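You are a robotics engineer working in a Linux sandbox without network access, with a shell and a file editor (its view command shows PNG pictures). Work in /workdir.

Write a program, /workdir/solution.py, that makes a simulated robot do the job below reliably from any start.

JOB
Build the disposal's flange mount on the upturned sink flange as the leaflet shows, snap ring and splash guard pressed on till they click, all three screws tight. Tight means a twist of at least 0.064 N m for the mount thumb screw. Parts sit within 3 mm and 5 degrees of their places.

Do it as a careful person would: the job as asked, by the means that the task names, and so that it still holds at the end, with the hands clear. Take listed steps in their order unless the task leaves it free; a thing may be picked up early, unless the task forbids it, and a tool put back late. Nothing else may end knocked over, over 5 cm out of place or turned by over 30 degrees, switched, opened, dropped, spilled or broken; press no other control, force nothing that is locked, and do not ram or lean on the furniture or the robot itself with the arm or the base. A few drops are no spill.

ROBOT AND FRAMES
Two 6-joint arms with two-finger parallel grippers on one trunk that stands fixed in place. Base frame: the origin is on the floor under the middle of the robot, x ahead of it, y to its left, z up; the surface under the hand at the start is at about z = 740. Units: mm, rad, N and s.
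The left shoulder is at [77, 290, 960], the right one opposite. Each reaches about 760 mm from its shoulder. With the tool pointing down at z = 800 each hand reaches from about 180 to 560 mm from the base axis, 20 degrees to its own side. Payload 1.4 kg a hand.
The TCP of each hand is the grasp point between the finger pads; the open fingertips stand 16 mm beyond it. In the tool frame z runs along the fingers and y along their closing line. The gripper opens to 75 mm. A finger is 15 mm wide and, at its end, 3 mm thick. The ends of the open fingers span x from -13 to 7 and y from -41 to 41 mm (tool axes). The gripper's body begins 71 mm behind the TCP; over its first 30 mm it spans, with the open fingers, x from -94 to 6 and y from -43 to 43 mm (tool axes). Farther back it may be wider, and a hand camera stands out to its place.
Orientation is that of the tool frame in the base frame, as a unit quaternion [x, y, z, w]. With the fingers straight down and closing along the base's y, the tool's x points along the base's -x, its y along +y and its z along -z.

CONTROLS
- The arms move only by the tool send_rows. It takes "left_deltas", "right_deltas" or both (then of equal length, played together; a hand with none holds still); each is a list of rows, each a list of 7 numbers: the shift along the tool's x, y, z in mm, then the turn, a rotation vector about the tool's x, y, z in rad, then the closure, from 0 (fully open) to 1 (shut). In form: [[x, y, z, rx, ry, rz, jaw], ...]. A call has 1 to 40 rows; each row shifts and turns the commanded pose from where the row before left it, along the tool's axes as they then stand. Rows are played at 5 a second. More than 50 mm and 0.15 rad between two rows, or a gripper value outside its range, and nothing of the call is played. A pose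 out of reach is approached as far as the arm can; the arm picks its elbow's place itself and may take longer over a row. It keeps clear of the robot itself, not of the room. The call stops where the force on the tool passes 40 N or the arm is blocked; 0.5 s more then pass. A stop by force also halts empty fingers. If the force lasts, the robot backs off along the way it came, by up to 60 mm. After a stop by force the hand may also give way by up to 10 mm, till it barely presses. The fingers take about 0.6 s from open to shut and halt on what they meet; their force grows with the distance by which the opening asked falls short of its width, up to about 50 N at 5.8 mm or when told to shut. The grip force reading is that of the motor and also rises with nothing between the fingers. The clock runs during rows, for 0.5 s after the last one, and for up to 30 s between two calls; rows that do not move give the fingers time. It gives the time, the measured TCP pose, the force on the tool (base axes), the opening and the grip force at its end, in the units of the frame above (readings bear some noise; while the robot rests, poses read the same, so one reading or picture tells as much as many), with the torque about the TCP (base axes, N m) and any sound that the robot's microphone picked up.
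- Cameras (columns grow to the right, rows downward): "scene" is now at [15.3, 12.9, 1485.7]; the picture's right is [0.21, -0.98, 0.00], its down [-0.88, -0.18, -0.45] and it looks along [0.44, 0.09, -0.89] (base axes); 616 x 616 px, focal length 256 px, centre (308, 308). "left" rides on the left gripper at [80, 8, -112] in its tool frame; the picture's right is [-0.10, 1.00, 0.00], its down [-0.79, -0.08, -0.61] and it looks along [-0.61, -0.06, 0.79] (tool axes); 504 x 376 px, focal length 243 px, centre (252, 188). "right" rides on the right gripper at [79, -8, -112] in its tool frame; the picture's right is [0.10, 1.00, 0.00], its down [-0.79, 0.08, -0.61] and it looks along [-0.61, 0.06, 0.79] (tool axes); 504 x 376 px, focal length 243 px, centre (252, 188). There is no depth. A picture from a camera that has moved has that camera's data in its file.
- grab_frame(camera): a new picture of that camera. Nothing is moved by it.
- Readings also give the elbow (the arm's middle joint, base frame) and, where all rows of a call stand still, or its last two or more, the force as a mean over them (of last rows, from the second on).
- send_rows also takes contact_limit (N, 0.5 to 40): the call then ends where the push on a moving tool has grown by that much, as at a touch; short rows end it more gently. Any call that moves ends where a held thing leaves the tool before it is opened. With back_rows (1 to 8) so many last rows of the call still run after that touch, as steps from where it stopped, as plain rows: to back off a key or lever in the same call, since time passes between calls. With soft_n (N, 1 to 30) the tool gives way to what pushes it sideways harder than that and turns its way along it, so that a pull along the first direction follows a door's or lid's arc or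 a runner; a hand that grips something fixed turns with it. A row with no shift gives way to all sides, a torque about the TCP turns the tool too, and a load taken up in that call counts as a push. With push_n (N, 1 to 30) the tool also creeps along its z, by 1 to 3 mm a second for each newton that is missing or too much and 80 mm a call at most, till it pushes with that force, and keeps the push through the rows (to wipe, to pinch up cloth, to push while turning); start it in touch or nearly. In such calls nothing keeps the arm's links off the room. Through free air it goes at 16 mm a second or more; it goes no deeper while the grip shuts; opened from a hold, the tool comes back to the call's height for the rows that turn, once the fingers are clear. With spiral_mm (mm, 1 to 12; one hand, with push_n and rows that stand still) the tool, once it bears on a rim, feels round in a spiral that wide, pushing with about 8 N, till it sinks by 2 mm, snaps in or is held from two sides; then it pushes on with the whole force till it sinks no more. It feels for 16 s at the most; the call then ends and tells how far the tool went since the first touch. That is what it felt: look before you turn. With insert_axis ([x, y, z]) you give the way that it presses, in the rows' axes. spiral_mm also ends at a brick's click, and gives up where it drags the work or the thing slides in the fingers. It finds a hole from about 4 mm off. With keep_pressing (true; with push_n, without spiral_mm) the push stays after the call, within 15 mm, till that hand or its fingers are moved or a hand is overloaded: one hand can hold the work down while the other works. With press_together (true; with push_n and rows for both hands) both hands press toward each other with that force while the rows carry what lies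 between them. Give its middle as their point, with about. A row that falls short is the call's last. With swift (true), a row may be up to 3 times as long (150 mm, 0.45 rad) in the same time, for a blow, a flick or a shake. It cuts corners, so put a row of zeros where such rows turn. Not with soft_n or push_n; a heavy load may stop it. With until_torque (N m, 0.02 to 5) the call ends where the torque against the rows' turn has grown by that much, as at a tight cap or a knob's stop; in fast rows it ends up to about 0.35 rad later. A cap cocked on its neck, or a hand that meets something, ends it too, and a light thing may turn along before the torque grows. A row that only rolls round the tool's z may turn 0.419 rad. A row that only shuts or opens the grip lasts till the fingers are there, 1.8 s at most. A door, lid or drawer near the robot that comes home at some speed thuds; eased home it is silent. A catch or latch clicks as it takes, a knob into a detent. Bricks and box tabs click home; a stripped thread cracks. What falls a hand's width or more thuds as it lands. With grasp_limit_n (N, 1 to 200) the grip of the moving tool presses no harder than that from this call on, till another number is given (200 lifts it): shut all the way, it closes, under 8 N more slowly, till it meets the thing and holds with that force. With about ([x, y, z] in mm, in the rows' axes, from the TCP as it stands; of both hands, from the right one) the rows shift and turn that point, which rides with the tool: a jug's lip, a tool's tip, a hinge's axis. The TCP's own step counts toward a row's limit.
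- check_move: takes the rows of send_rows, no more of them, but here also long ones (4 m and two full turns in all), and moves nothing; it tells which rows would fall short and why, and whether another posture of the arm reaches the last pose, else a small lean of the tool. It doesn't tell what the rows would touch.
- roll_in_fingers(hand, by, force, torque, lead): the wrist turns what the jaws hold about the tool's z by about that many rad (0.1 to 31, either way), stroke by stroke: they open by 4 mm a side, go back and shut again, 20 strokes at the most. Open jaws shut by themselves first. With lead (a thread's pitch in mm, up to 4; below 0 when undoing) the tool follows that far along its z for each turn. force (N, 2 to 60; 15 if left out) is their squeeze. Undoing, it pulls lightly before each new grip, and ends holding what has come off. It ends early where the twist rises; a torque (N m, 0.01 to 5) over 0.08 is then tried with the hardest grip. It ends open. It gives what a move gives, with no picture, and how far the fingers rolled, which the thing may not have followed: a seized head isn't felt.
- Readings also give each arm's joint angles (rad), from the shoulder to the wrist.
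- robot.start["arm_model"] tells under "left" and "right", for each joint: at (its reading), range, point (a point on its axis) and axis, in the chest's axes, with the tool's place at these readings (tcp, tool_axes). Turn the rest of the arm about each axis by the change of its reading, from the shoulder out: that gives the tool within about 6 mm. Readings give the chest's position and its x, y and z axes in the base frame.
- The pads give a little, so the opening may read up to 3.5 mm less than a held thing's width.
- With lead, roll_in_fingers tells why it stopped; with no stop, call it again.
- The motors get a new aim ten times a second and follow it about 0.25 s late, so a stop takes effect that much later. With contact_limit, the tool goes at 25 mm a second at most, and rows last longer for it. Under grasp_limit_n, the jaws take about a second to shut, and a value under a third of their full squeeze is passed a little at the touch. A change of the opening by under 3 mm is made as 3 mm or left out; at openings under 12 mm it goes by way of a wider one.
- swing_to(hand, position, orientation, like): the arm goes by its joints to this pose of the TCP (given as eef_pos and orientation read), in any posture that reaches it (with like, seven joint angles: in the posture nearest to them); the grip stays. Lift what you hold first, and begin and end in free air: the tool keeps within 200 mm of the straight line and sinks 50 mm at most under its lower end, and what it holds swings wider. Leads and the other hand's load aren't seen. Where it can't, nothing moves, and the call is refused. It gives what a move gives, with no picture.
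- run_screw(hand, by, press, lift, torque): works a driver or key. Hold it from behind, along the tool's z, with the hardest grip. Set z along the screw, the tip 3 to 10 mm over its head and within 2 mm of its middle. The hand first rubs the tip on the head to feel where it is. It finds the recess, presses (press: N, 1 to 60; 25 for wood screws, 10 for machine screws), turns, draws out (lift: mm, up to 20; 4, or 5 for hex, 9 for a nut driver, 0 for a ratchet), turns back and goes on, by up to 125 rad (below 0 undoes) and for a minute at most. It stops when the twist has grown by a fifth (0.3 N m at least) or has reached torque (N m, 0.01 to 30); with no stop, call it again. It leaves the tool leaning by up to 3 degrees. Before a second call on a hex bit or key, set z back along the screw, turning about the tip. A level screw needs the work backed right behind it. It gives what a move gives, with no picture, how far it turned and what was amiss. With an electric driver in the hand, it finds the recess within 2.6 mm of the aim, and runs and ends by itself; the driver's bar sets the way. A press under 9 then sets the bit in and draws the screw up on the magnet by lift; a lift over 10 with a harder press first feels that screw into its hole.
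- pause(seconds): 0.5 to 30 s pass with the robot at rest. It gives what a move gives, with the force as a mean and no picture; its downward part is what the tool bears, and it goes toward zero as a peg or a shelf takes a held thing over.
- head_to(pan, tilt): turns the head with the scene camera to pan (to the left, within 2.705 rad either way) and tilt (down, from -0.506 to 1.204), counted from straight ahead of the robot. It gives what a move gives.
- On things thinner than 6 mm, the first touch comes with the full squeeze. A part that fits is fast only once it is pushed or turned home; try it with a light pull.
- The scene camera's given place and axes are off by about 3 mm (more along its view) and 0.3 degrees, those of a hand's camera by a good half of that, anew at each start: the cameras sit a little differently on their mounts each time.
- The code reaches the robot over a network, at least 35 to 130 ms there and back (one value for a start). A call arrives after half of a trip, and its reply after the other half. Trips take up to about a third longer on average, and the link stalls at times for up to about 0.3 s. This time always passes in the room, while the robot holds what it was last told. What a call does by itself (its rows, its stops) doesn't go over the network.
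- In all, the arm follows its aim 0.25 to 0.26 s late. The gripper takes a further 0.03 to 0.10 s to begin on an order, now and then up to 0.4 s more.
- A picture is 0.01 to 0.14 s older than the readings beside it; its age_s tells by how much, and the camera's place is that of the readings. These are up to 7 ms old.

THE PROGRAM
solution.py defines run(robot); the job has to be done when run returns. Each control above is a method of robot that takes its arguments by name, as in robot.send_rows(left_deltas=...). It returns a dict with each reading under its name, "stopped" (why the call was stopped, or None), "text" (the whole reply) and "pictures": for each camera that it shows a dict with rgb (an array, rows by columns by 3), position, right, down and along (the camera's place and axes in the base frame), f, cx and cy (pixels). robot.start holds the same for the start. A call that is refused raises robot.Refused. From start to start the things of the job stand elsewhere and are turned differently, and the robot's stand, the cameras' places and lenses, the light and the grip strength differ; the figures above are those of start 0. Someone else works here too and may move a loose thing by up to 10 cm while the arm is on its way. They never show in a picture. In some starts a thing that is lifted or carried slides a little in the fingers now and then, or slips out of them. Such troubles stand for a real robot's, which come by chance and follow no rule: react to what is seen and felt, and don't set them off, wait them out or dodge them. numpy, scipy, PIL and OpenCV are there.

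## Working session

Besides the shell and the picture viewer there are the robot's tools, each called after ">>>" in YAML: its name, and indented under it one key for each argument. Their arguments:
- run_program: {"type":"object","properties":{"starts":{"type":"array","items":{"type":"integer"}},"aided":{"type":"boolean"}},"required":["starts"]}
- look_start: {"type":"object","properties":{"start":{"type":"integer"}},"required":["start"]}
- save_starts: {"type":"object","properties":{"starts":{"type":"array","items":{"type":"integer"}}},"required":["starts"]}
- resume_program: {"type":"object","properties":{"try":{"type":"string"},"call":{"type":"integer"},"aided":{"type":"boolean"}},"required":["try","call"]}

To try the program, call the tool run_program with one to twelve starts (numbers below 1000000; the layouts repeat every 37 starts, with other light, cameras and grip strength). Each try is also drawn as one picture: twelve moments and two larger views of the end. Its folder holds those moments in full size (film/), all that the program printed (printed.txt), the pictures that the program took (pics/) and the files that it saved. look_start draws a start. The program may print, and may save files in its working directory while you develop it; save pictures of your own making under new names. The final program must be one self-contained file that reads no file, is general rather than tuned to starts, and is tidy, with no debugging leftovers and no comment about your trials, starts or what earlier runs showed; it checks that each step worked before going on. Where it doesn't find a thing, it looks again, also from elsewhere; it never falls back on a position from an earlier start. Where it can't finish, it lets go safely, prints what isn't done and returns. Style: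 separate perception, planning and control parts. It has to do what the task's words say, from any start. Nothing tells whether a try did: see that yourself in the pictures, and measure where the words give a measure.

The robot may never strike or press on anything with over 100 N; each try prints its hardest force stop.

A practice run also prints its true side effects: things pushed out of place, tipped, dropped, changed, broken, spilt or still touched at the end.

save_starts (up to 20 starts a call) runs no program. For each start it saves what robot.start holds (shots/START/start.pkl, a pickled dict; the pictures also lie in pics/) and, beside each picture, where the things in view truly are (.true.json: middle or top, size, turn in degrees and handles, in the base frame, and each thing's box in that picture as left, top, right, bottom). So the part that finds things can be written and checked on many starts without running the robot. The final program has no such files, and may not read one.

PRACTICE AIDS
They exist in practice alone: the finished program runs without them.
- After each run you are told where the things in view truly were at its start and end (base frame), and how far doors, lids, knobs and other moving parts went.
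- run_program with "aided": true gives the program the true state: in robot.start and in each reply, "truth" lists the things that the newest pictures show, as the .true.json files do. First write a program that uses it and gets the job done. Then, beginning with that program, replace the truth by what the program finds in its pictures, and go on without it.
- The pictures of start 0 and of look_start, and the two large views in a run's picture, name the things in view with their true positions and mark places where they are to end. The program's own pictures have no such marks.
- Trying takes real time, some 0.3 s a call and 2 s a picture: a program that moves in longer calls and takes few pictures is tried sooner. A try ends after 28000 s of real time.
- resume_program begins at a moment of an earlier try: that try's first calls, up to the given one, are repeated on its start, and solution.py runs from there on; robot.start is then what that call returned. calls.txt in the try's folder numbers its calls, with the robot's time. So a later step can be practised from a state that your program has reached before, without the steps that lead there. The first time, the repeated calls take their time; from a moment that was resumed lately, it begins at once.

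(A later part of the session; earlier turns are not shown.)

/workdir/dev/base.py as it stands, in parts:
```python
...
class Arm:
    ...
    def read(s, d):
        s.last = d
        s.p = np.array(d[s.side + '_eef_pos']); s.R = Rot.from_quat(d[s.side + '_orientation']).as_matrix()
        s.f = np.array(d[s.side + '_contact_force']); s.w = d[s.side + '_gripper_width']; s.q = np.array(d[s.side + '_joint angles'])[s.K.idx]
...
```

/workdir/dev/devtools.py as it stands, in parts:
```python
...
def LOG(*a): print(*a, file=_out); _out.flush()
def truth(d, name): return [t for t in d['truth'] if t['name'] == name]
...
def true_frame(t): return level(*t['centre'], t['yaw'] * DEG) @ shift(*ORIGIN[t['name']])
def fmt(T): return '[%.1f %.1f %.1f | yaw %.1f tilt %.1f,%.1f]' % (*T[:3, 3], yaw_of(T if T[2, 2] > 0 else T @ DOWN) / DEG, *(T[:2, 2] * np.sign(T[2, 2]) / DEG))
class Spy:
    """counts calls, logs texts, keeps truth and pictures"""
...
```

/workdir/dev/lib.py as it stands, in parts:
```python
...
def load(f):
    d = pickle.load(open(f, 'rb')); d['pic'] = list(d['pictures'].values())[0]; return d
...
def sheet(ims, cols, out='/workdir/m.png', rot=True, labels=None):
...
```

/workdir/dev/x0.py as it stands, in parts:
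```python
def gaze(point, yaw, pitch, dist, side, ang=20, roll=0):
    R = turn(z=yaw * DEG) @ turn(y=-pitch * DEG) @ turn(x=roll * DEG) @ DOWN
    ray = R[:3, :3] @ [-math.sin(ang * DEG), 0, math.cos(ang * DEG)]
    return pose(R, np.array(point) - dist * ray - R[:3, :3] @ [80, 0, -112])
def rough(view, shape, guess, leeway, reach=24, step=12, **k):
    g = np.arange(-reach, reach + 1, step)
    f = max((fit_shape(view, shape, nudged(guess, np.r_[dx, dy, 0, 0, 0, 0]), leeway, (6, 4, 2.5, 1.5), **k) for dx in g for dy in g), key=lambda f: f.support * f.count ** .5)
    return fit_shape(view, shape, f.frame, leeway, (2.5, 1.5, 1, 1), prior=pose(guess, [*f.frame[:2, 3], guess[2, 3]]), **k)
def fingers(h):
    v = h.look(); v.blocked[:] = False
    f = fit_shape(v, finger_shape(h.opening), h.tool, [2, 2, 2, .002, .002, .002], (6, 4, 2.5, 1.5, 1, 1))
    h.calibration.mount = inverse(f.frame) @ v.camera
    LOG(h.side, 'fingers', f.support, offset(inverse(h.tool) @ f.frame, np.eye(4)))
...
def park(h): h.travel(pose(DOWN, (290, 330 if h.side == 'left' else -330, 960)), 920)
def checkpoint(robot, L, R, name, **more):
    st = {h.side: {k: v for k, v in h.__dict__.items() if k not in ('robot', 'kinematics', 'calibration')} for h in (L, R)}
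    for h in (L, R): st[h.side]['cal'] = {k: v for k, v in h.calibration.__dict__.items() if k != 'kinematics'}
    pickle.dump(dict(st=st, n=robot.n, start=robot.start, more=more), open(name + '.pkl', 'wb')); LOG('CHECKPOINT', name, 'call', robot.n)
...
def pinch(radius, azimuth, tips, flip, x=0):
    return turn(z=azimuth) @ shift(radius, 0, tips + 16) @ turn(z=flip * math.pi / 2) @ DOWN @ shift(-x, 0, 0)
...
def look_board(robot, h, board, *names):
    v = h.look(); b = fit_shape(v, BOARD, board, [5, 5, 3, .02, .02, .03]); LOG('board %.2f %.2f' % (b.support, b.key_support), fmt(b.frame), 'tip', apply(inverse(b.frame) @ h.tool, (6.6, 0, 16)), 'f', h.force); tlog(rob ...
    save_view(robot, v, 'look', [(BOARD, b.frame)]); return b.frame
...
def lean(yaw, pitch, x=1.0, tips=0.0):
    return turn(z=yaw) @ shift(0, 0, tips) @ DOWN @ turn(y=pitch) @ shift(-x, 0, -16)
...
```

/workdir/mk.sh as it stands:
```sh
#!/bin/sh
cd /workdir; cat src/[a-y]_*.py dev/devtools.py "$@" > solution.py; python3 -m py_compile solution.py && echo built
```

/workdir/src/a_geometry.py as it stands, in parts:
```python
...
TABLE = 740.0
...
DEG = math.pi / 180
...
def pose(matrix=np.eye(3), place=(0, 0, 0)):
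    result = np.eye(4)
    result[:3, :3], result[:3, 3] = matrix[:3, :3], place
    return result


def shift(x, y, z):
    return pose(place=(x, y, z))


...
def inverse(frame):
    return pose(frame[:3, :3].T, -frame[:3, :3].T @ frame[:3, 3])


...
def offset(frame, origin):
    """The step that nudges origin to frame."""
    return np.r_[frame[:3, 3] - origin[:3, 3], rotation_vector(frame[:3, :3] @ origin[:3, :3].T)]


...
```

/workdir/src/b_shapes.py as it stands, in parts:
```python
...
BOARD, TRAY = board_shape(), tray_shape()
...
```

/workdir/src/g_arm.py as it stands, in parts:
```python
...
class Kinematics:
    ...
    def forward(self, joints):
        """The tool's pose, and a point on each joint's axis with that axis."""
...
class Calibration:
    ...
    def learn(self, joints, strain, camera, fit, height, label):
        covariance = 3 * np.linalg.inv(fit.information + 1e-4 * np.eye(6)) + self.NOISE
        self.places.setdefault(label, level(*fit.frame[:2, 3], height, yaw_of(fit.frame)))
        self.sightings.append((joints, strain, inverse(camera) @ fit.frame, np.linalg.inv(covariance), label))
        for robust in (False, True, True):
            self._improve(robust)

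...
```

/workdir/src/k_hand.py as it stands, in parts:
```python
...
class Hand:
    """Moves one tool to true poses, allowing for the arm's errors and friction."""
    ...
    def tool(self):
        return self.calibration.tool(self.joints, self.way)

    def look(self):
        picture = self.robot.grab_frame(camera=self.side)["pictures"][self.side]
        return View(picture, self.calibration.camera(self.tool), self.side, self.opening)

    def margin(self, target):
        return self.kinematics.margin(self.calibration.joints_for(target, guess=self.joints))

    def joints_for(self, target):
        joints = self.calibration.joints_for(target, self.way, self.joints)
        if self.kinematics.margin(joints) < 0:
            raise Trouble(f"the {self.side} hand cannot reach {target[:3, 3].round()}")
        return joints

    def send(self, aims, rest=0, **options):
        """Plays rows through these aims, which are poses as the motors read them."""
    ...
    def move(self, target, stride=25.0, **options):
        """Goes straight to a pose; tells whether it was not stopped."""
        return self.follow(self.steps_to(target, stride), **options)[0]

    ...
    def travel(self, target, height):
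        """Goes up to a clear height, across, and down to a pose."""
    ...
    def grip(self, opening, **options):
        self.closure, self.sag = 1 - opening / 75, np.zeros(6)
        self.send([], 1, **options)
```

```bash
cd /workdir; ls pics pics/* | head -40; ls runs/002_start1 runs/004_start0 runs/005_start0 runs/006_start26 runs/004_start0/pics runs/005_start0/pics runs/006_start26/pics| head -120; cat runs/027_start7/printed.txt | tail -30
```

```text
pics:
runs/002_start1:
pics

runs/004_start0:
calls.txt
film
film.png
leaf0.pkl
leaf1.pkl
leaf2.pkl
leaf3.pkl
leaf4.pkl
leaf5.pkl
pics
printed.txt
solution.py

runs/004_start0/pics:
000_left.json
000_left.png
000_right.json
000_right.png
000_scene.json
000_scene.png
004_right.json
004_right.png
008_right.json
008_right.png
010_right.json
010_right.png
012_right.json
012_right.png
014_right.json
014_right.png
017_right.json
017_right.png
019_right.json
019_right.png

runs/005_start0:
backup1.pkl
backup2.pkl
backup3.pkl
calls.txt
film
film.png
flange1.pkl
flange2.pkl
flange3.pkl
flange4.pkl
flange5.pkl
gasket0.pkl
gasket1.pkl
gasket2.pkl
gasket3.pkl
gasket4.pkl
guard0.pkl
guard1.pkl
guard2.pkl
guard3.pkl
jaw0.pkl
jaw10.pkl
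jaw3.pkl
jaw6.pkl
jaw9.pkl
leaf0.pkl
leaf1.pkl
leaf10.pkl
leaf2.pkl
leaf3.pkl
leaf4.pkl
leaf5.pkl
leaf6.pkl
leaf7.pkl
leaf8.pkl
leaf9.pkl
mount1.pkl
mount2.pkl
mount3.pkl
mount4.pkl
pics
printed.txt
screw0.pkl
screw1.pkl
screw2.pkl
screw3.pkl
snap0.pkl
snap1.pkl
snap2.pkl
snap3.pkl
solution.py

runs/005_start0/pics:
000_left.json
000_left.png
000_right.json
000_right.png
000_scene.json
000_scene.png
005_right.json
005_right.png
007_right.json
007_right.png
010_right.json
010_right.png
012_right.json
012_right.png
015_right.json
015_right.png
017_right.json
017_right.png
020_right.json
020_right.png
022_right.json
022_right.png
025_right.json
025_right.png
027_right.json
027_right.png
029_right.jsonls: cannot access 'pics/*': No such file or directory
```

```bash
cd /workdir; cat > dev/t.py <<'E'
exec(open('/workdir/dev/lib.py').read())
ims=[load(f'runs/005_start0/leaf{i}.pkl')['pic']['rgb'] for i in range(11)]
sheet(ims,4)
E
python3 dev/t.py
```

```text
(no output)
```

View /workdir/m.png

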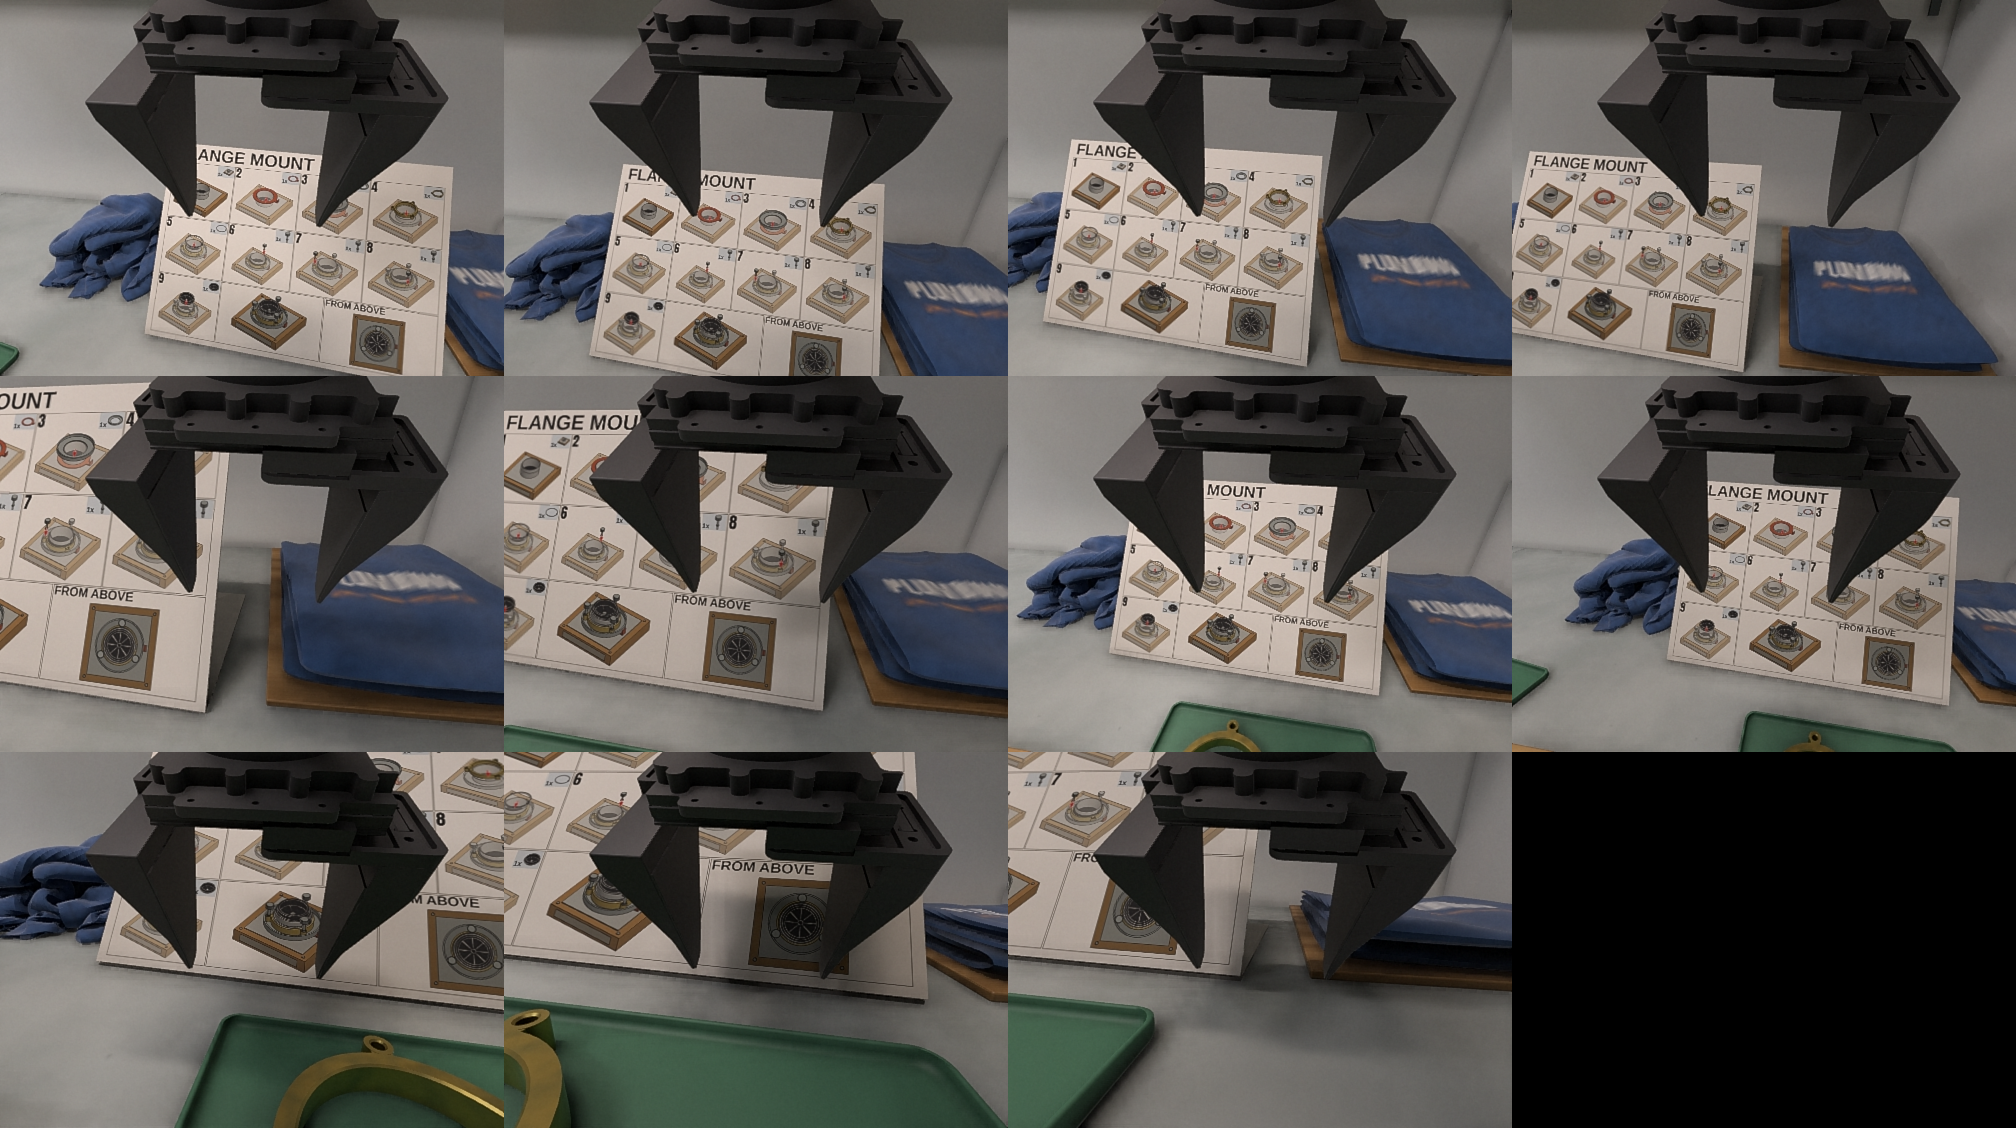

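```bash
cd /workdir; cat > dev/t.py <<'E'
import json,numpy as np,math
for s in range(37):
    th={}
    for c in ('scene','left','right'):
        for t in json.load(open(f'shots/{s}/pics/000_{c}.true.json'))['things']: th.setdefault(t['name'],t)
    F,A,B=th['upturned sink flange'],th['backup ring tray'],th['mounting ring tray']
    def corners(t,a,b):
        y=math.radians(t['yaw']);R=np.array([[math.cos(y),-math.sin(y)],[math.sin(y),math.cos(y)]])
        return np.array([[a,b],[a,-b],[-a,-b],[-a,b]])@R.T+t['centre'][:2]
    f,a,b=corners(F,100,100),corners(A,125,165),corners(B,125,165)
    print(s,'F',F['centre'][:2],F['yaw'],'A',A['centre'][:2],A['yaw'],'B',B['centre'][:2],B['yaw'],'near x: F %.0f A %.0f B %.0f'%(f[:,0].min(),a[:,0].min(),b[:,0].min()),'gapL %.0f gapR %.0f'%(a[:,1].min()-f[:,1].max(),f[:,1].min()-b[:,1].max()),'dL %.0f dR %.0f'%(np.hypot(F['centre'][0]-60,F['centre'][1]-300),np.hypot(F['centre'][0]-60,F['centre'][1]+300)))
print(F,A,B)
E
python3 dev/t.py
cat > dev/x11.py <<'E'
def run(robot):
    robot = Spy(robot); L, R = Hand(robot, 'left'), Hand(robot, 'right'); park(R); h = L
    fingers(h); h.grip(0); name = 'upturned sink flange'
    g = true_frame(truth(robot.start, name)[0])
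    for y, p, d in [(-20, 10, 330), (-80, 10, 300), (40, 10, 300), (-40, 30, 300), (-120, 5, 290)]:
        T = gaze(g[:3, 3] + [0, 0, 20], y, p, d, h.side)
        if h.margin(T) < .05: LOG('skip', y); continue
        h.travel(T, 880); v = h.look(); f = rough(v, BOARD, g, [30, 30, 15, .06, .06, .1], 20, 20); LOG(f.support, fmt(f.frame))
        if f.support > .55: h.calibration.learn(h.joints, h.way, v.camera, f, TABLE, name); g = h.calibration.places[name]
    board = g; heading = math.atan2(*(g[:2, 3] - h.kinematics.base[:2])[::-1])
    P = lambda dx, z: shift(*(g[:2, 3] + [-15 - dx, 0]), TABLE) @ lean(heading, 15 * DEG, 4, z)
    LOG(h.margin(P(0, 100)))
    h.travel(P(0, 100), 880); board = look_board(robot, h, board, name); h.move(P(0, 58), 8)
    for dx in range(15, 150, 10):
        h.move(P(dx, 58), 4); v = h.look(); board = rough(v, BOARD, board, [20, 20, 3, .02, .02, .1], 8, 8).frame; board = look_board(robot, h, board, name)
        if board[0, 3] < g[0, 3] - 85: break
    h.move(shift(20, 0, 0) @ h.tool); h.move(shift(0, 0, 60) @ h.tool); park(L)
E
./mk.sh dev/x0.py dev/x11.py
```

```text
0 F [357.0, 88.0] 88.0 A [420.0, 359.0] -99.0 B [368.0, -201.0] -93.0 near x: F 254 A 237 B 197 gapL 18 gapR 52 dL 365 dR 489
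1 F [487.0, 87.0] -18.0 A [518.0, 365.0] -93.0 B [534.0, -227.0] -85.0 near x: F 361 A 347 B 359 gapL 19 gapR 49 dL 477 dR 576
2 F [443.0, 87.0] -94.0 A [476.0, 349.0] -91.0 B [430.0, -246.0] -99.0 near x: F 336 A 309 B 247 gapL 27 gapR 77 dL 438 dR 544
3 F [359.0, 30.0] -161.0 A [420.0, 316.0] -96.0 B [373.0, -247.0] -87.0 near x: F 232 A 243 B 202 gapL 17 gapR 16 dL 403 dR 445
4 F [331.0, 98.0] 88.0 A [419.0, 370.0] -86.0 B [375.0, -238.0] -93.0 near x: F 228 A 246 B 204 gapL 32 gapR 99 dL 338 dR 482
5 F [489.0, -24.0] -83.0 A [528.0, 267.0] -85.0 B [487.0, -309.0] -95.0 near x: F 378 A 353 B 312 gapL 41 gapR 35 dL 538 dR 510
6 F [460.0, 88.0] -92.0 A [459.0, 359.0] -93.0 B [420.0, -215.0] -91.0 near x: F 357 A 288 B 253 gapL 34 gapR 72 dL 453 dR 557
7 F [368.0, 29.0] -78.0 A [364.0, 298.0] -92.0 B [375.0, -249.0] -89.0 near x: F 249 A 195 B 208 gapL 20 gapR 32 dL 410 dR 451
builtTraceback (most recent call last):
  File "/workdir/dev/t.py", line 6, in <module>
    F,A,B=th['upturned sink flange'],th['backup ring tray'],th['mounting ring tray']
                                     ~~^^^^^^^^^^^^^^^^^^^^
KeyError: 'backup ring tray'
```

>>> run_program:
  starts: [10]
  aided: true

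```text
start 10: the program crashed; ended at 10 s after 7 calls; force stops 0; side effects: none; picture: runs/029_start10/film.png
truly, at the start (base frame, mm): upturned sink flange middle [543.0, 88.0, 777.0], turned -104.0 degrees; fiber gasket middle [451.0, 363.0, 760.0], turned -31.0 degrees; backup ring middle [647.0, 368.0, 750.0], turned 152.0 degrees; mounting ring middle [612.0, -190.0, 752.0], turned -93.0 degrees; snap ring middle [367.0, -123.0, 756.0], turned -175.0 degrees; mount thumb screw middle [392.0, -293.0, 773.0], turned -93.0 degrees; mount thumb screw middle [442.0, -296.0, 773.0], turned -93.0 degrees; mount thumb screw middle [492.0, -299.0, 773.0], turned -93.0 degrees; splash guard middle [557.0, -301.0, 754.0], turned -93.0 degrees; mounting ring tray middle [521.0, -225.0, 751.0], turned -93.0 degrees; backup ring tray middle [557.0, 353.0, 746.0], turned -89.0 degrees
truly, at the end (base frame, mm): upturned sink flange middle [543.0, 88.0, 777.0], turned -104.0 degrees; fiber gasket middle [451.0, 363.0, 760.0], turned -31.0 degrees; backup ring middle [647.0, 368.0, 750.0], turned 152.0 degrees; mounting ring middle [612.0, -190.0, 752.0], turned -93.0 degrees; snap ring middle [367.0, -123.0, 756.0], turned -175.0 degrees; mount thumb screw middle [392.0, -293.0, 773.0], turned -93.0 degrees; mount thumb screw middle [442.0, -296.0, 773.0], turned -93.0 degrees; mount thumb screw middle [492.0, -299.0, 773.0], turned -93.0 degrees; splash guard middle [557.0, -301.0, 754.0], turned -93.0 degrees; backup ring tray middle [557.0, 353.0, 746.0], turned -89.0 degrees; mounting ring tray middle [521.0, -225.0, 751.0], turned -93.0 degrees
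Traceback (most recent call last):
  File "solution.py", line 852, in run
    h.travel(P(0, 100), 880); board = look_board(robot, h, board, name); h.move(P(0, 58), 8)
    ~~~~~~~~^^^^^^^^^^^^^^^^
  File "solution.py", line 667, in travel
    self.swing(raised(target))
    ~~~~~~~~~~^^^^^^^^^^^^^^^^
  File "solution.py", line 648, in swing
    start, goal, first = self.joints, self.joints_for(target), self.tool
                                      ~~~~~~~~~~~~~~~^^^^^^^^
  File "solution.py", line 596, in joints_for
    raise Trouble(f"the {self.side} hand cannot reach {target[:3, 3].round()}")
<run_path>.Trouble: the left hand cannot reach [539.  78. 880.]
```

```bash
cd /workdir; cat runs/029_start10/out.txt | cut -c1-200; sed -i "s/    F,A,B=th/    if 'backup ring tray' not in th or 'mounting ring tray' not in th: print(s,'-'); continue\n    F,A,B=th/" dev/t.py; python3 dev/t.py
```

```text
left fingers 0.9876570933221291 [-2.84  1.94  1.38 -0.    0.    0.  ]
0.8880901317229646 [545.5 91.1 739.0 | yaw -104.8 tilt 0.2,-1.3]
skip -80
skip 40
0.8878059952377405 [547.0 81.6 739.4 | yaw -104.7 tilt -0.3,-0.0]
skip -120
-1.0
0 F [357.0, 88.0] 88.0 A [420.0, 359.0] -99.0 B [368.0, -201.0] -93.0 near x: F 254 A 237 B 197 gapL 18 gapR 52 dL 365 dR 489
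1 F [487.0, 87.0] -18.0 A [518.0, 365.0] -93.0 B [534.0, -227.0] -85.0 near x: F 361 A 347 B 359 gapL 19 gapR 49 dL 477 dR 576
2 F [443.0, 87.0] -94.0 A [476.0, 349.0] -91.0 B [430.0, -246.0] -99.0 near x: F 336 A 309 B 247 gapL 27 gapR 77 dL 438 dR 544
3 F [359.0, 30.0] -161.0 A [420.0, 316.0] -96.0 B [373.0, -247.0] -87.0 near x: F 232 A 243 B 202 gapL 17 gapR 16 dL 403 dR 445
4 F [331.0, 98.0] 88.0 A [419.0, 370.0] -86.0 B [375.0, -238.0] -93.0 near x: F 228 A 246 B 204 gapL 32 gapR 99 dL 338 dR 482
5 F [489.0, -24.0] -83.0 A [528.0, 267.0] -85.0 B [487.0, -309.0] -95.0 near x: F 378 A 353 B 312 gapL 41 gapR 35 dL 538 dR 510
6 F [460.0, 88.0] -92.0 A [459.0, 359.0] -93.0 B [420.0, -215.0] -91.0 near x: F 357 A 288 B 253 gapL 34 gapR 72 dL 453 dR 557
7 F [368.0, 29.0] -78.0 A [364.0, 298.0] -92.0 B [375.0, -249.0] -89.0 near x: F 249 A 195 B 208 gapL 20 gapR 32 dL 410 dR 451
8 -
9 F [421.0, 85.0] -65.0 A [495.0, 369.0] -89.0 B [464.0, -210.0] -87.0 near x: F 288 A 328 B 293 gapL 23 gapR 29 dL 420 dR 528
10 F [543.0, 88.0] -104.0 A [557.0, 353.0] -89.0 B [521.0, -225.0] -93.0 near x: F 422 A 390 B 350 gapL 16 gapR 58 dL 527 dR 620
11 F [419.0, 36.0] 177.0 A [485.0, 308.0] -97.0 B [486.0, -279.0] -92.0 near x: F 314 A 306 B 317 gapL 23 gapR 79 dL 446 dR 492
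12 F [465.0, 19.0] -83.0 A [435.0, 318.0] -92.0 B [428.0, -289.0] -90.0 near x: F 354 A 266 B 263 gapL 57 gapR 72 dL 493 dR 516
13 -
14 F [484.0, 56.0] -94.0 A [467.0, 317.0] -85.0 B [473.0, -256.0] -92.0 near x: F 377 A 292 B 304 gapL 15 gapR 75 dL 489 dR 554
15 F [423.0, 87.0] 92.0 A [448.0, 360.0] -89.0 B [437.0, -217.0] -95.0 near x: F 320 A 281 B 262 gapL 42 gapR 62 dL 421 dR 531
16 F [340.0, -23.0] -170.0 A [417.0, 261.0] -85.0 B [378.0, -313.0] -87.0 near x: F 224 A 242 B 207 gapL 29 gapR 41 dL 427 dR 394
17 F [432.0, 2.0] -84.0 A [411.0, 268.0] -91.0 B [426.0, -282.0] -85.0 near x: F 322 A 244 B 251 gapL 28 gapR 35 dL 477 dR 479
18 F [361.0, 96.0] -100.0 A [394.0, 359.0] -90.0 B [384.0, -207.0] -93.0 near x: F 245 A 229 B 213 gapL 22 gapR 54 dL 364 dR 497
19 F [473.0, -34.0] 83.0 A [511.0, 262.0] -89.0 B [474.0, -315.0] -96.0 near x: F 362 A 344 B 297 gapL 57 gapR 28 dL 531 dR 491
20 F [387.0, 75.0] -6.0 A [430.0, 362.0] -97.0 B [441.0, -203.0] -93.0 near x: F 277 A 251 B 270 gapL 33 gapR 35 dL 397 dR 498
21 F [408.0, 28.0] -163.0 A [455.0, 310.0] -89.0 B [413.0, -275.0] -88.0 near x: F 283 A 288 B 244 gapL 29 gapR 47 dL 442 dR 478
22 -
23 F [421.0, 88.0] -78.0 A [501.0, 359.0] -88.0 B [484.0, -184.0] -88.0 near x: F 302 A 332 B 315 gapL 22 gapR 23 dL 419 dR 530
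24 F [445.0, 88.0] -92.0 A [520.0, 360.0] -97.0 B [514.0, -218.0] -87.0 near x: F 342 A 341 B 343 gapL 24 gapR 69 dL 440 dR 547
25 F [402.0, 94.0] 103.0 A [428.0, 361.0] -89.0 B [430.0, -228.0] -97.0 near x: F 282 A 261 B 251 gapL 19 gapR 58 dL 399 dR 522
26 F [390.0, 103.0] -95.0 A [394.0, 369.0] -94.0 B [377.0, -204.0] -87.0 near x: F 282 A 221 B 206 gapL 21 gapR 65 dL 384 dR 521
27 F [413.0, 91.0] -86.0 A [417.0, 363.0] -94.0 B [366.0, -238.0] -94.0 near x: F 306 A 244 B 193 gapL 29 gapR 86 dL 410 dR 527
28 F [465.0, 97.0] -86.0 A [473.0, 361.0] -93.0 B [475.0, -192.0] -92.0 near x: F 358 A 302 B 306 gapL 24 gapR 52 dL 453 dR 567
29 F [317.0, 77.0] 81.0 A [389.0, 349.0] -94.0 B [380.0, -205.0] -91.0 near x: F 203 A 216 B 213 gapL 21 gapR 40 dL 340 dR 456
30 F [377.0, 92.0] -15.0 A [460.0, 367.0] -88.0 B [407.0, -193.0] -90.0 near x: F 255 A 291 B 242 gapL 22 gapR 38 dL 379 dR 504
31 F [465.0, 90.0] 100.0 A [438.0, 350.0] -91.0 B [421.0, -218.0] -85.0 near x: F 349 A 271 B 246 gapL 16 gapR 53 dL 456 dR 562
32 F [460.0, 30.0] -90.0 A [442.0, 320.0] -92.0 B [422.0, -249.0] -89.0 near x: F 360 A 273 B 255 gapL 59 gapR 51 dL 483 dR 519
33 F [375.0, 73.0] 168.0 A [464.0, 364.0] -91.0 B [422.0, -217.0] -91.0 near x: F 256 A 297 B 255 gapL 45 gapR 44 dL 388 dR 488
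34 F [456.0, 28.0] -94.0 A [455.0, 302.0] -95.0 B [428.0, -226.0] -92.0 near x: F 349 A 280 B 259 gapL 28 gapR 17 dL 480 dR 514
35 F [369.0, 77.0] -72.0 A [466.0, 359.0] -92.0 B [436.0, -200.0] -91.0 near x: F 243 A 297 B 269 gapL 25 gapR 23 dL 381 dR 487
36 F [384.0, 33.0] 166.0 A [411.0, 311.0] -85.0 B [383.0, -286.0] -97.0 near x: F 263 A 236 B 204 gapL 18 gapR 54 dL 420 dR 465
{'name': 'upturned sink flange', 'centre': [384.0, 33.0, 777.0], 'size': [200.0, 200.0, 74.0], 'yaw': 166.0, 'tilt': 0, 'foot_top_z': [740.0, 814.0], 'box': [89, 333, 127, 351]} {'name': 'backup ring tray', 'centre': [411.0, 311.0, 746.0], 'size': [250.0, 330.0, 12.0], 'yaw': -85.0, 'tilt': 0, 'foot_top_z': [740.0, 752.0], 'box': [47, 351, 108, 368]} {'name': 'mounting ring tray', 'centre': [383.0, -286.0, 751.0], 'size': [250.0, 330.0, 22.0], 'yaw': -97.0, 'tilt': 0, 'foot_top_z': [740.0, 762.0], 'box': [106, 325, 148, 336]}
```

```bash
cd /workdir; sed -i 's/lean(heading, 15 \* DEG, 4, z)/lean(heading, -18 * DEG, 4, z)/' dev/x11.py; ./mk.sh dev/x0.py dev/x11.py
```

```text
built
```

>>> run_program:
  starts: [10]
  aided: true

```text
start 10: the program ran to its end; ended at 58 s after 57 calls; force stops 0; side effects: none; picture: runs/030_start10/film.png
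truly, at the start (base frame, mm): upturned sink flange middle [543.0, 88.0, 777.0], turned -104.0 degrees; fiber gasket middle [451.0, 363.0, 760.0], turned -31.0 degrees; backup ring middle [647.0, 368.0, 750.0], turned 152.0 degrees; mounting ring middle [612.0, -190.0, 752.0], turned -93.0 degrees; snap ring middle [367.0, -123.0, 756.0], turned -175.0 degrees; mount thumb screw middle [392.0, -293.0, 773.0], turned -93.0 degrees; mount thumb screw middle [442.0, -296.0, 773.0], turned -93.0 degrees; mount thumb screw middle [492.0, -299.0, 773.0], turned -93.0 degrees; splash guard middle [557.0, -301.0, 754.0], turned -93.0 degrees; mounting ring tray middle [521.0, -225.0, 751.0], turned -93.0 degrees; backup ring tray middle [557.0, 353.0, 746.0], turned -89.0 degrees
truly, at the end (base frame, mm): upturned sink flange middle [542.0, 88.0, 777.0], turned -104.0 degrees; fiber gasket middle [451.0, 363.0, 760.0], turned -31.0 degrees; backup ring middle [647.0, 368.0, 750.0], turned 152.0 degrees; mounting ring middle [612.0, -190.0, 752.0], turned -93.0 degrees; snap ring middle [367.0, -123.0, 756.0], turned -175.0 degrees; mount thumb screw middle [392.0, -293.0, 773.0], turned -93.0 degrees; mount thumb screw middle [442.0, -296.0, 773.0], turned -93.0 degrees; mount thumb screw middle [492.0, -299.0, 773.0], turned -93.0 degrees; splash guard middle [557.0, -301.0, 754.0], turned -93.0 degrees; mounting ring tray middle [521.0, -225.0, 751.0], turned -93.0 degrees; backup ring tray middle [557.0, 353.0, 746.0], turned -89.0 degrees
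```

```bash
cd /workdir; cat runs/030_start10/out.txt | cut -c1-200
```

```text
left fingers 0.9875095130172695 [-2.84  1.94  1.38 -0.    0.    0.  ]
0.8912656531398149 [546.0 91.5 739.1 | yaw -104.6 tilt 0.1,-1.4]
skip -80
skip 40
0.8985448423131583 [545.9 81.0 739.2 | yaw -104.7 tilt -0.1,0.1]
skip -120
0.5753206153196397
board 0.87 0.90 [546.8 82.2 741.8 | yaw -104.8 tilt -0.3,0.1] tip [  4.52 -17.2   98.54] f [ 1.7 -0.8  1.4]
     truth upturned sink flange [543.0, 88.0, 777.0] -104.0 0 [740.0, 814.0]
board 0.78 0.34 [547.4 81.9 741.4 | yaw -105.0 tilt 0.1,0.1] tip [  8.18 -31.62  51.84] f [ 1.3 -1.1 -0.1]
     truth upturned sink flange [543.0, 88.0, 777.0] -104.0 0 [740.0, 814.0]
board 0.78 0.35 [546.9 81.8 741.8 | yaw -105.0 tilt 0.3,0.2] tip [  8.13 -31.03  52.32] f [ 4.4 -1.4 -0.9]
     truth upturned sink flange [543.0, 88.0, 777.0] -104.0 0 [740.0, 814.0]
board 0.77 0.31 [546.3 81.5 741.6 | yaw -105.1 tilt 0.3,0.1] tip [  8.99 -31.44  55.41] f [ 5.5 -1.  -0.1]
     truth upturned sink flange [543.0, 88.0, 777.0] -104.0 0 [740.0, 814.0]
board 0.74 0.26 [544.0 82.0 740.7 | yaw -105.0 tilt 0.7,-0.1] tip [  9.25 -32.22  58.46] f [ 4.8  0.7 -1.4]
     truth upturned sink flange [543.0, 88.0, 777.0] -104.0 0 [740.0, 814.0]
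board 0.74 0.26 [543.6 81.4 740.6 | yaw -105.1 tilt 0.8,-0.1] tip [  9.57 -33.33  61.65] f [ 8.3 -0.4 -1.8]
     truth upturned sink flange [543.0, 88.0, 777.0] -104.0 0 [740.0, 814.0]
board 0.73 0.26 [543.2 81.3 740.5 | yaw -105.3 tilt 0.8,-0.2] tip [  9.93 -34.36  64.18] f [ 9.3  0.2 -2.6]
     truth upturned sink flange [543.0, 88.0, 777.0] -104.0 0 [740.0, 814.0]
board 0.88 0.77 [546.9 81.2 740.7 | yaw -104.9 tilt 0.2,-0.1] tip [ 23.75 -86.29  59.11] f [ 0.4 -0.5 -0.2]
     truth upturned sink flange [542.0, 88.0, 777.0] -104.0 0 [740.0, 814.0]
board 0.87 0.77 [546.5 81.3 740.8 | yaw -104.9 tilt 0.2,-0.1] tip [  26.01 -100.27   52.02] f [ 1.5 -1.5  0.8]
     truth upturned sink flange [542.0, 88.0, 777.0] -104.0 0 [740.0, 814.0]
board 0.88 0.86 [546.5 81.7 740.8 | yaw -104.7 tilt 0.4,-0.4] tip [  27.38 -110.12   52.46] f [ 2.4 -1.   0.2]
     truth upturned sink flange [542.0, 88.0, 777.0] -104.0 0 [740.0, 814.0]
board 0.88 0.92 [546.4 81.8 740.7 | yaw -104.5 tilt 0.5,-0.5] tip [  29.37 -120.59   52.66] f [ 1.5 -2.  -0.7]
     truth upturned sink flange [542.0, 88.0, 777.0] -104.0 0 [740.0, 814.0]
board 0.87 0.90 [546.7 81.6 740.4 | yaw -104.7 tilt 0.4,-0.5] tip [  31.9  -130.26   53.12] f [ 1.9 -1.1 -1. ]
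     truth upturned sink flange [542.0, 88.0, 777.0] -104.0 0 [740.0, 814.0]
board 0.88 0.95 [547.5 81.3 740.3 | yaw -104.9 tilt 0.2,-0.3] tip [  35.17 -140.75   53.89] f [ 0.8 -0.4 -0.1]
     truth upturned sink flange [542.0, 88.0, 777.0] -104.0 0 [740.0, 814.0]
board 0.87 0.98 [547.6 81.5 740.1 | yaw -104.8 tilt 0.2,-0.6] tip [  36.97 -150.24   53.93] f [ 2.2 -0.6  0.1]
     truth upturned sink flange [542.0, 88.0, 777.0] -104.0 0 [740.0, 814.0]
board 0.86 0.99 [548.1 81.3 739.5 | yaw -104.7 tilt 0.3,-0.7] tip [  39.68 -160.64   53.99] f [ 1.1  0.4 -0.9]
     truth upturned sink flange [542.0, 88.0, 777.0] -104.0 0 [740.0, 814.0]
```

```bash
cd /workdir; cat > dev/x11.py <<'E'
def run(robot):
    robot = Spy(robot); L, R = Hand(robot, 'left'), Hand(robot, 'right'); park(R); h = L
    fingers(h); h.grip(0); name = 'upturned sink flange'
    g = true_frame(truth(robot.start, name)[0])
    for y, p, d in [(-20, 10, 330), (-70, 25, 300), (20, 25, 300), (-40, 30, 300), (-110, 0, 290), (70, 0, 290)]:
        T = gaze(g[:3, 3] + [0, 0, 20], y, p, d, h.side)
        if h.margin(T) < .05: LOG('skip', y); continue
        h.travel(T, 880); v = h.look(); f = rough(v, BOARD, g, [30, 30, 15, .06, .06, .1], 20, 20); LOG(f.support, fmt(f.frame))
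        if f.support > .55: h.calibration.learn(h.joints, h.way, v.camera, f, TABLE, name); g = h.calibration.places[name]
    board = g; h.grip(30)
    G = max((pose(place=g[:3, 3]) @ pinch(40.5, a * DEG, 58, f, 0) for a in range(150, 200, 5) for f in (-1, 1)), key=lambda G: h.margin(shift(0, 0, 40) @ G))
    LOG(h.margin(shift(0, 0, 40) @ G), fmt(G))
    h.travel(shift(0, 0, 30) @ G, 850); b = look_board(robot, h, board, name); G = b @ inverse(board) @ G; board = b; h.move(G, 8); h.grip(0); LOG(h.opening)
    checkpoint(robot, L, R, 'drag', board=board)
    q0 = h.joints; G = h.tool; K = np.array([80, 80, 80, 10, 10, 10.])
    for k in range(1, 26):
        F = np.array([-1, 0, .3]) * min(k, 13)
        T = shift(-max(0, k - 8) * 6, 0, 0) @ G; q = h.joints_for(T); _, p, a = h.kinematics.forward(q)
        tau = (np.cross(T[:3, 3] - p, F) * a).sum(1) / 1000 * -1 * -1
        tau = (np.cross(a, T[:3, 3] - p) @ F) / 1000
        ok = h.send([h.kinematics.forward(q + tau / K)[0]], 2)
        LOG(k, F, 'lead', offset(h.aim, h.reading) * [1, 1, 1, 57, 57, 57], 'moved', offset(h.tool, G) * [1, 1, 1, 57, 57, 57], 'f', h.force, h.opening)
        if not ok or h.tool[0, 3] < G[0, 3] - 80: break
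    h.move(h.tool); h.grip(20); h.move(shift(0, 0, 40) @ h.tool); park(L)
E
./mk.sh dev/x0.py dev/x11.py
```

```text
built
```

>>> run_program:
  starts: [10]
  aided: true

```text
start 10: the program ran to its end; ended at 66 s after 43 calls; force stops 0; side effects: none; picture: runs/031_start10/film.png
truly, at the start (base frame, mm): upturned sink flange middle [543.0, 88.0, 777.0], turned -104.0 degrees; fiber gasket middle [451.0, 363.0, 760.0], turned -31.0 degrees; backup ring middle [647.0, 368.0, 750.0], turned 152.0 degrees; mounting ring middle [612.0, -190.0, 752.0], turned -93.0 degrees; snap ring middle [367.0, -123.0, 756.0], turned -175.0 degrees; mount thumb screw middle [392.0, -293.0, 773.0], turned -93.0 degrees; mount thumb screw middle [442.0, -296.0, 773.0], turned -93.0 degrees; mount thumb screw middle [492.0, -299.0, 773.0], turned -93.0 degrees; splash guard middle [557.0, -301.0, 754.0], turned -93.0 degrees; mounting ring tray middle [521.0, -225.0, 751.0], turned -93.0 degrees; backup ring tray middle [557.0, 353.0, 746.0], turned -89.0 degrees
truly, at the end (base frame, mm): upturned sink flange middle [461.0, 90.0, 777.0], turned -102.0 degrees; fiber gasket middle [451.0, 363.0, 760.0], turned -31.0 degrees; backup ring middle [647.0, 368.0, 750.0], turned 152.0 degrees; mounting ring middle [612.0, -190.0, 752.0], turned -93.0 degrees; snap ring middle [367.0, -123.0, 756.0], turned -175.0 degrees; mount thumb screw middle [392.0, -293.0, 773.0], turned -93.0 degrees; mount thumb screw middle [442.0, -296.0, 773.0], turned -93.0 degrees; mount thumb screw middle [492.0, -299.0, 773.0], turned -93.0 degrees; splash guard middle [557.0, -301.0, 754.0], turned -93.0 degrees; mounting ring tray middle [521.0, -225.0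, 751.0], turned -93.0 degrees; backup ring tray middle [557.0, 353.0, 746.0], turned -89.0 degrees
```

```bash
cd /workdir; cat runs/031_start10/out.txt | cut -c1-220
```

```text
left fingers 0.9875489356899357 [-2.84  1.94  1.38 -0.    0.    0.  ]
0.8880444813071936 [545.5 91.1 739.0 | yaw -104.8 tilt 0.2,-1.3]
0.8907976259356899 [548.0 79.1 738.5 | yaw -104.9 tilt -0.5,0.3]
0.895050262898576 [550.6 82.1 739.5 | yaw -103.9 tilt -0.7,0.2]
0.8972418762407465 [547.2 81.8 741.0 | yaw -104.5 tilt 0.1,-0.0]
skip -110
skip 70
0.284947863427224 [508.7 88.4 814.0 | yaw 80.0 tilt -0.0,-0.0]
board 0.86 0.79 [547.4 82.5 741.6 | yaw -104.7 tilt -0.1,0.1] tip [ 10.45 -39.05  86.48] f [1.6 0.6 0.3]
     truth upturned sink flange [543.0, 88.0, 777.0] -104.0 0 [740.0, 814.0]
4.6
CHECKPOINT drag call 17
1 [-1.   0.   0.3] lead [-5.98 -0.03 -0.66  0.28  1.42  1.21] moved [-0.99  0.    0.29 -0.14 -0.   -1.62] f [2.3 0.2 0.4] 4.2
2 [-2.   0.   0.6] lead [-11.9    0.12  -1.06   0.32   2.8    0.81] moved [-1.89 -0.21  0.49 -0.05  0.07 -1.62] f [ 4.6 -0.8  0.2] 4.2
3 [-3.   0.   0.9] lead [-18.3    0.19  -1.09   0.43   4.1    0.42] moved [-2.28 -0.32  0.48 -0.04  0.23 -1.62] f [ 4.9 -0.4 -0.3] 4.2
4 [-4.   0.   1.2] lead [-24.97  -0.11  -0.86   0.55   5.55   0.05] moved [-2.38 -0.02  0.38 -0.04  0.23 -1.62] f [ 7.2 -0.2 -1.2] 4.2
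5 [-5.   0.   1.5] lead [-31.42   0.02  -0.67   0.74   6.92  -0.33] moved [-2.67 -0.11  0.48 -0.11  0.32 -1.62] f [ 7.8 -0.8  0.3] 4.2
6 [-6.   0.   1.8] lead [-37.73   0.38  -0.12   0.94   8.28  -0.53] moved [-3.07 -0.41  0.38 -0.17  0.4  -1.78] f [ 7.9  0.1 -0.9] 4.2
7 [-7.   0.   2.1] lead [-44.11   0.46   0.39   1.07   9.73  -0.79] moved [-3.36 -0.41  0.48 -0.17  0.4  -1.87] f [ 9.6  0.  -0.3] 4.2
8 [-8.   0.   2.4] lead [-50.24   0.76   1.16   1.09  11.11  -1.12] moved [-3.86 -0.63  0.47 -0.08  0.47 -1.87] f [ 9.8  0.2 -1.9] 4.2
9 [-9.   0.   2.7] lead [-62.33   1.24   2.03   1.63  13.59  -1.47] moved [-4.64 -0.54  0.39 -0.44 -0.53 -1.88] f [12.3 -1.  -1.8] 4.6
10 [-10.   0.   3.] lead [-68.97   1.41   2.53   1.75  14.65  -2.21] moved [-10.73  -0.1    0.74  -0.48  -0.11  -1.47] f [13.4 -1.2 -1.6] 4.2
11 [-11.    0.    3.3] lead [-71.57   1.59   3.57   1.61  15.11  -2.92] moved [-20.79   0.38   0.66  -0.29   0.91  -1.05] f [12.8 -0.1 -1. ] 4.2
12 [-12.    0.    3.6] lead [-75.62   1.85   4.65   1.76  16.18  -3.38] moved [-29.37   0.89   0.73  -0.32   1.32  -0.89] f [12.4  0.3 -1. ] 4.2
13 [-13.    0.    3.9] lead [-77.12   2.71   5.65   1.66  16.79  -3.8 ] moved [-40.44   0.86   0.96  -0.15   2.19  -0.72] f [10.7  1.1 -2.4] 4.2
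14 [-13.    0.    3.9] lead [-81.24   3.22   5.6    1.86  17.35  -3.9 ] moved [-42.52   0.93   0.85  -0.29   1.65  -0.64] f [14.   0.6 -1.3] 4.2
15 [-13.    0.    3.9] lead [-78.25   3.63   5.46   1.73  16.81  -3.96] moved [-51.63   1.02   0.79  -0.15   2.21  -0.56] f [11.3  1.3 -0.7] 4.2
16 [-13.    0.    3.9] lead [-82.63   4.14   5.12   2.03  17.43  -3.98] moved [-53.43   1.1    0.98  -0.38   1.59  -0.57] f [13.7  0.2 -2.3] 4.2
17 [-13.    0.    3.9] lead [-81.48   4.85   4.8    2.06  17.27  -3.91] moved [-60.67   0.91   1.14  -0.36   1.76  -0.64] f [13.4  0.7 -2.3] 4.2
18 [-13.    0.    3.9] lead [-83.11   5.56   4.38   2.19  17.33  -3.99] moved [-65.14   0.76   1.4   -0.45   1.69  -0.57] f [14.2  0.9 -2.9] 4.2
19 [-13.    0.    3.9] lead [-81.32   6.17   4.47   2.04  17.2   -4.05] moved [-72.99   0.65   1.15  -0.28   1.84  -0.47] f [11.4  1.1 -0.3] 4.2
20 [-13.    0.    3.9] lead [-83.71   6.59   4.17   2.29  17.48  -4.07] moved [-76.68   0.82   1.33  -0.47   1.55  -0.48] f [13.8 -0.3 -1.9] 4.2
21 [-13.    0.    3.9] lead [-79.47   7.1    4.37   2.12  17.01  -3.96] moved [-86.92   0.79   0.98  -0.26   2.02  -0.56] f [10.9  1.  -2. ] 4.2
```

```bash
cd /workdir; ls -l --time-style=full-iso runs/007_*/calls.txt runs/007_*/solution.py runs/009_*/calls.txt runs/009_*/solution.py runs/009_*/pics/000_left.png runs/007_*/pics/000_left.png; for d in runs/009_start17 runs/009_start7 runs/007_start17 runs/007_start7 runs/007_start36; do ls -lt --time-style=full-iso $d/*.pkl | sed -n '1p;$p'; done; cat runs/027_start7/calls.txt | sed -n '400,470p' | cut -c1-150
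```

```text
-rw-r--r-- 1 agent agent   3036 1970-01-01 00:00:00.000000000 +0000 runs/007_start17/calls.txt
-rw-r--r-- 1 agent agent 243435 1970-01-01 00:00:00.000000000 +0000 runs/007_start17/pics/000_left.png
-rw-r--r-- 1 agent agent   8442 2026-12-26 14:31:01.452230280 +0000 runs/007_start17/solution.py
-rw-r--r-- 1 agent agent   3038 1970-01-01 00:00:00.000000000 +0000 runs/007_start36/calls.txt
-rw-r--r-- 1 agent agent 252528 1970-01-01 00:00:00.000000000 +0000 runs/007_start36/pics/000_left.png
-rw-r--r-- 1 agent agent   8442 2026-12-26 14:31:02.231606133 +0000 runs/007_start36/solution.py
-rw-r--r-- 1 agent agent   3030 1970-01-01 00:00:00.000000000 +0000 runs/007_start7/calls.txt
-rw-r--r-- 1 agent agent 259593 1970-01-01 00:00:00.000000000 +0000 runs/007_start7/pics/000_left.png
-rw-r--r-- 1 agent agent   8442 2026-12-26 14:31:01.442189805 +0000 runs/007_start7/solution.py
-rw-r--r-- 1 agent agent   6355 1970-01-01 00:00:00.000000000 +0000 runs/009_start17/calls.txt
-rw-r--r-- 1 agent agent 243435 1970-01-01 00:00:00.000000000 +0000 runs/009_start17/pics/000_left.png
-rw-r--r-- 1 agent agent   8825 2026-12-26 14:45:46.073147825 +0000 runs/009_start17/solution.py
-rw-r--r-- 1 agent agent   6336 1970-01-01 00:00:00.000000000 +0000 runs/009_start7/calls.txt
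-rw-r--r-- 1 agent agent 259593 1970-01-01 00:00:00.000000000 +0000 runs/009_start7/pics/000_left.png
-rw-r--r-- 1 agent agent   8825 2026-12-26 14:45:46.880747247 +0000 runs/009_start7/solution.py
-rw-r--r-- 1 agent agent  571013 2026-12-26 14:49:43.189512863 +0000 runs/009_start17/rtray05.pkl
-rw-r--r-- 1 agent agent 2281673 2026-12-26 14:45:47.268172377 +0000 runs/009_start17/start.pkl
-rw-r--r-- 1 agent agent  571013 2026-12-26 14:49:53.137735302 +0000 runs/009_start7/rtray05.pkl
-rw-r--r-- 1 agent agent 2281616 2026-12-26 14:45:47.880172349 +0000 runs/009_start7/start.pkl
-rw-r--r-- 1 agent agent   41523 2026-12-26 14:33:45.360278837 +0000 runs/007_start17/log.pkl
-rw-r--r-- 1 agent agent 2281673 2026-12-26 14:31:02.632212105 +0000 runs/007_start17/start.pkl
-rw-r--r-- 1 agent agent   41523 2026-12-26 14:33:32.456205376 +0000 runs/007_start7/log.pkl
-rw-r--r-- 1 agent agent 2281616 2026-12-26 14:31:02.636212104 +0000 runs/007_start7/start.pkl
-rw-r--r-- 1 agent agent   41523 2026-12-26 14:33:46.444204748 +0000 runs/007_start36/log.pkl
-rw-r--r-- 1 agent agent 2281614 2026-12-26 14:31:03.064212085 +0000 runs/007_start36/start.pkl
400 523.5 s send_rows
401 524.2 s swing_to
402 525.2 s send_rows
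403 529.9 s send_rows
404 530.8 s send_rows
405 530.9 s grab_frame
406 533.1 s send_rows
407 533.1 s grab_frame
408 534.8 s send_rows
409 538.8 s send_rows
410 542.4 s send_rows
411 543.3 s send_rows
412 546.9 s send_rows
413 547.0 s grab_frame
414 548.8 s send_rows
415 553.0 s send_rows
416 556.8 s send_rows
417 557.7 s send_rows
418 561.3 s send_rows
419 561.4 s grab_frame
420 563.6 s send_rows
421 567.7 s send_rows
422 571.5 s send_rows
423 572.4 s send_rows
424 576.0 s send_rows
425 576.1 s grab_frame
426 578.4 s send_rows
427 582.6 s send_rows
428 586.4 s send_rows
429 587.4 s send_rows
430 591.0 s send_rows
431 591.0 s grab_frame
432 592.8 s send_rows
433 596.8 s send_rows
434 600.6 s send_rows
435 601.5 s send_rows
436 605.2 s send_rows
437 605.2 s grab_frame
438 607.0 s send_rows
439 611.2 s send_rows
440 615.0 s send_rows
441 616.0 s send_rows
442 619.6 s send_rows
443 619.6 s grab_frame
444 621.4 s send_rows
445 625.6 s send_rows
446 629.4 s send_rows
447 630.4 s send_rows
448 634.0 s send_rows
449 634.0 s grab_frame
450 636.3 s send_rows
451 640.3 s send_rows
452 644.1 s send_rows
453 645.1 s send_rows
454 648.7 s send_rows
455 648.7 s grab_frame
456 650.5 s send_rows
457 654.5 s send_rows
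458 658.3 s send_rows
459 659.3 s send_rows
460 662.9 s send_rows
461 662.9 s grab_frame
462 664.7 s send_rows
463 668.7 s send_rows
464 672.5 s send_rows
465 673.4 s send_rows
466 677.0 s send_rows
467 677.1 s grab_frame
468 678.9 s send_rows
469 682.9 s send_rows
470 686.2 s send_rows
```

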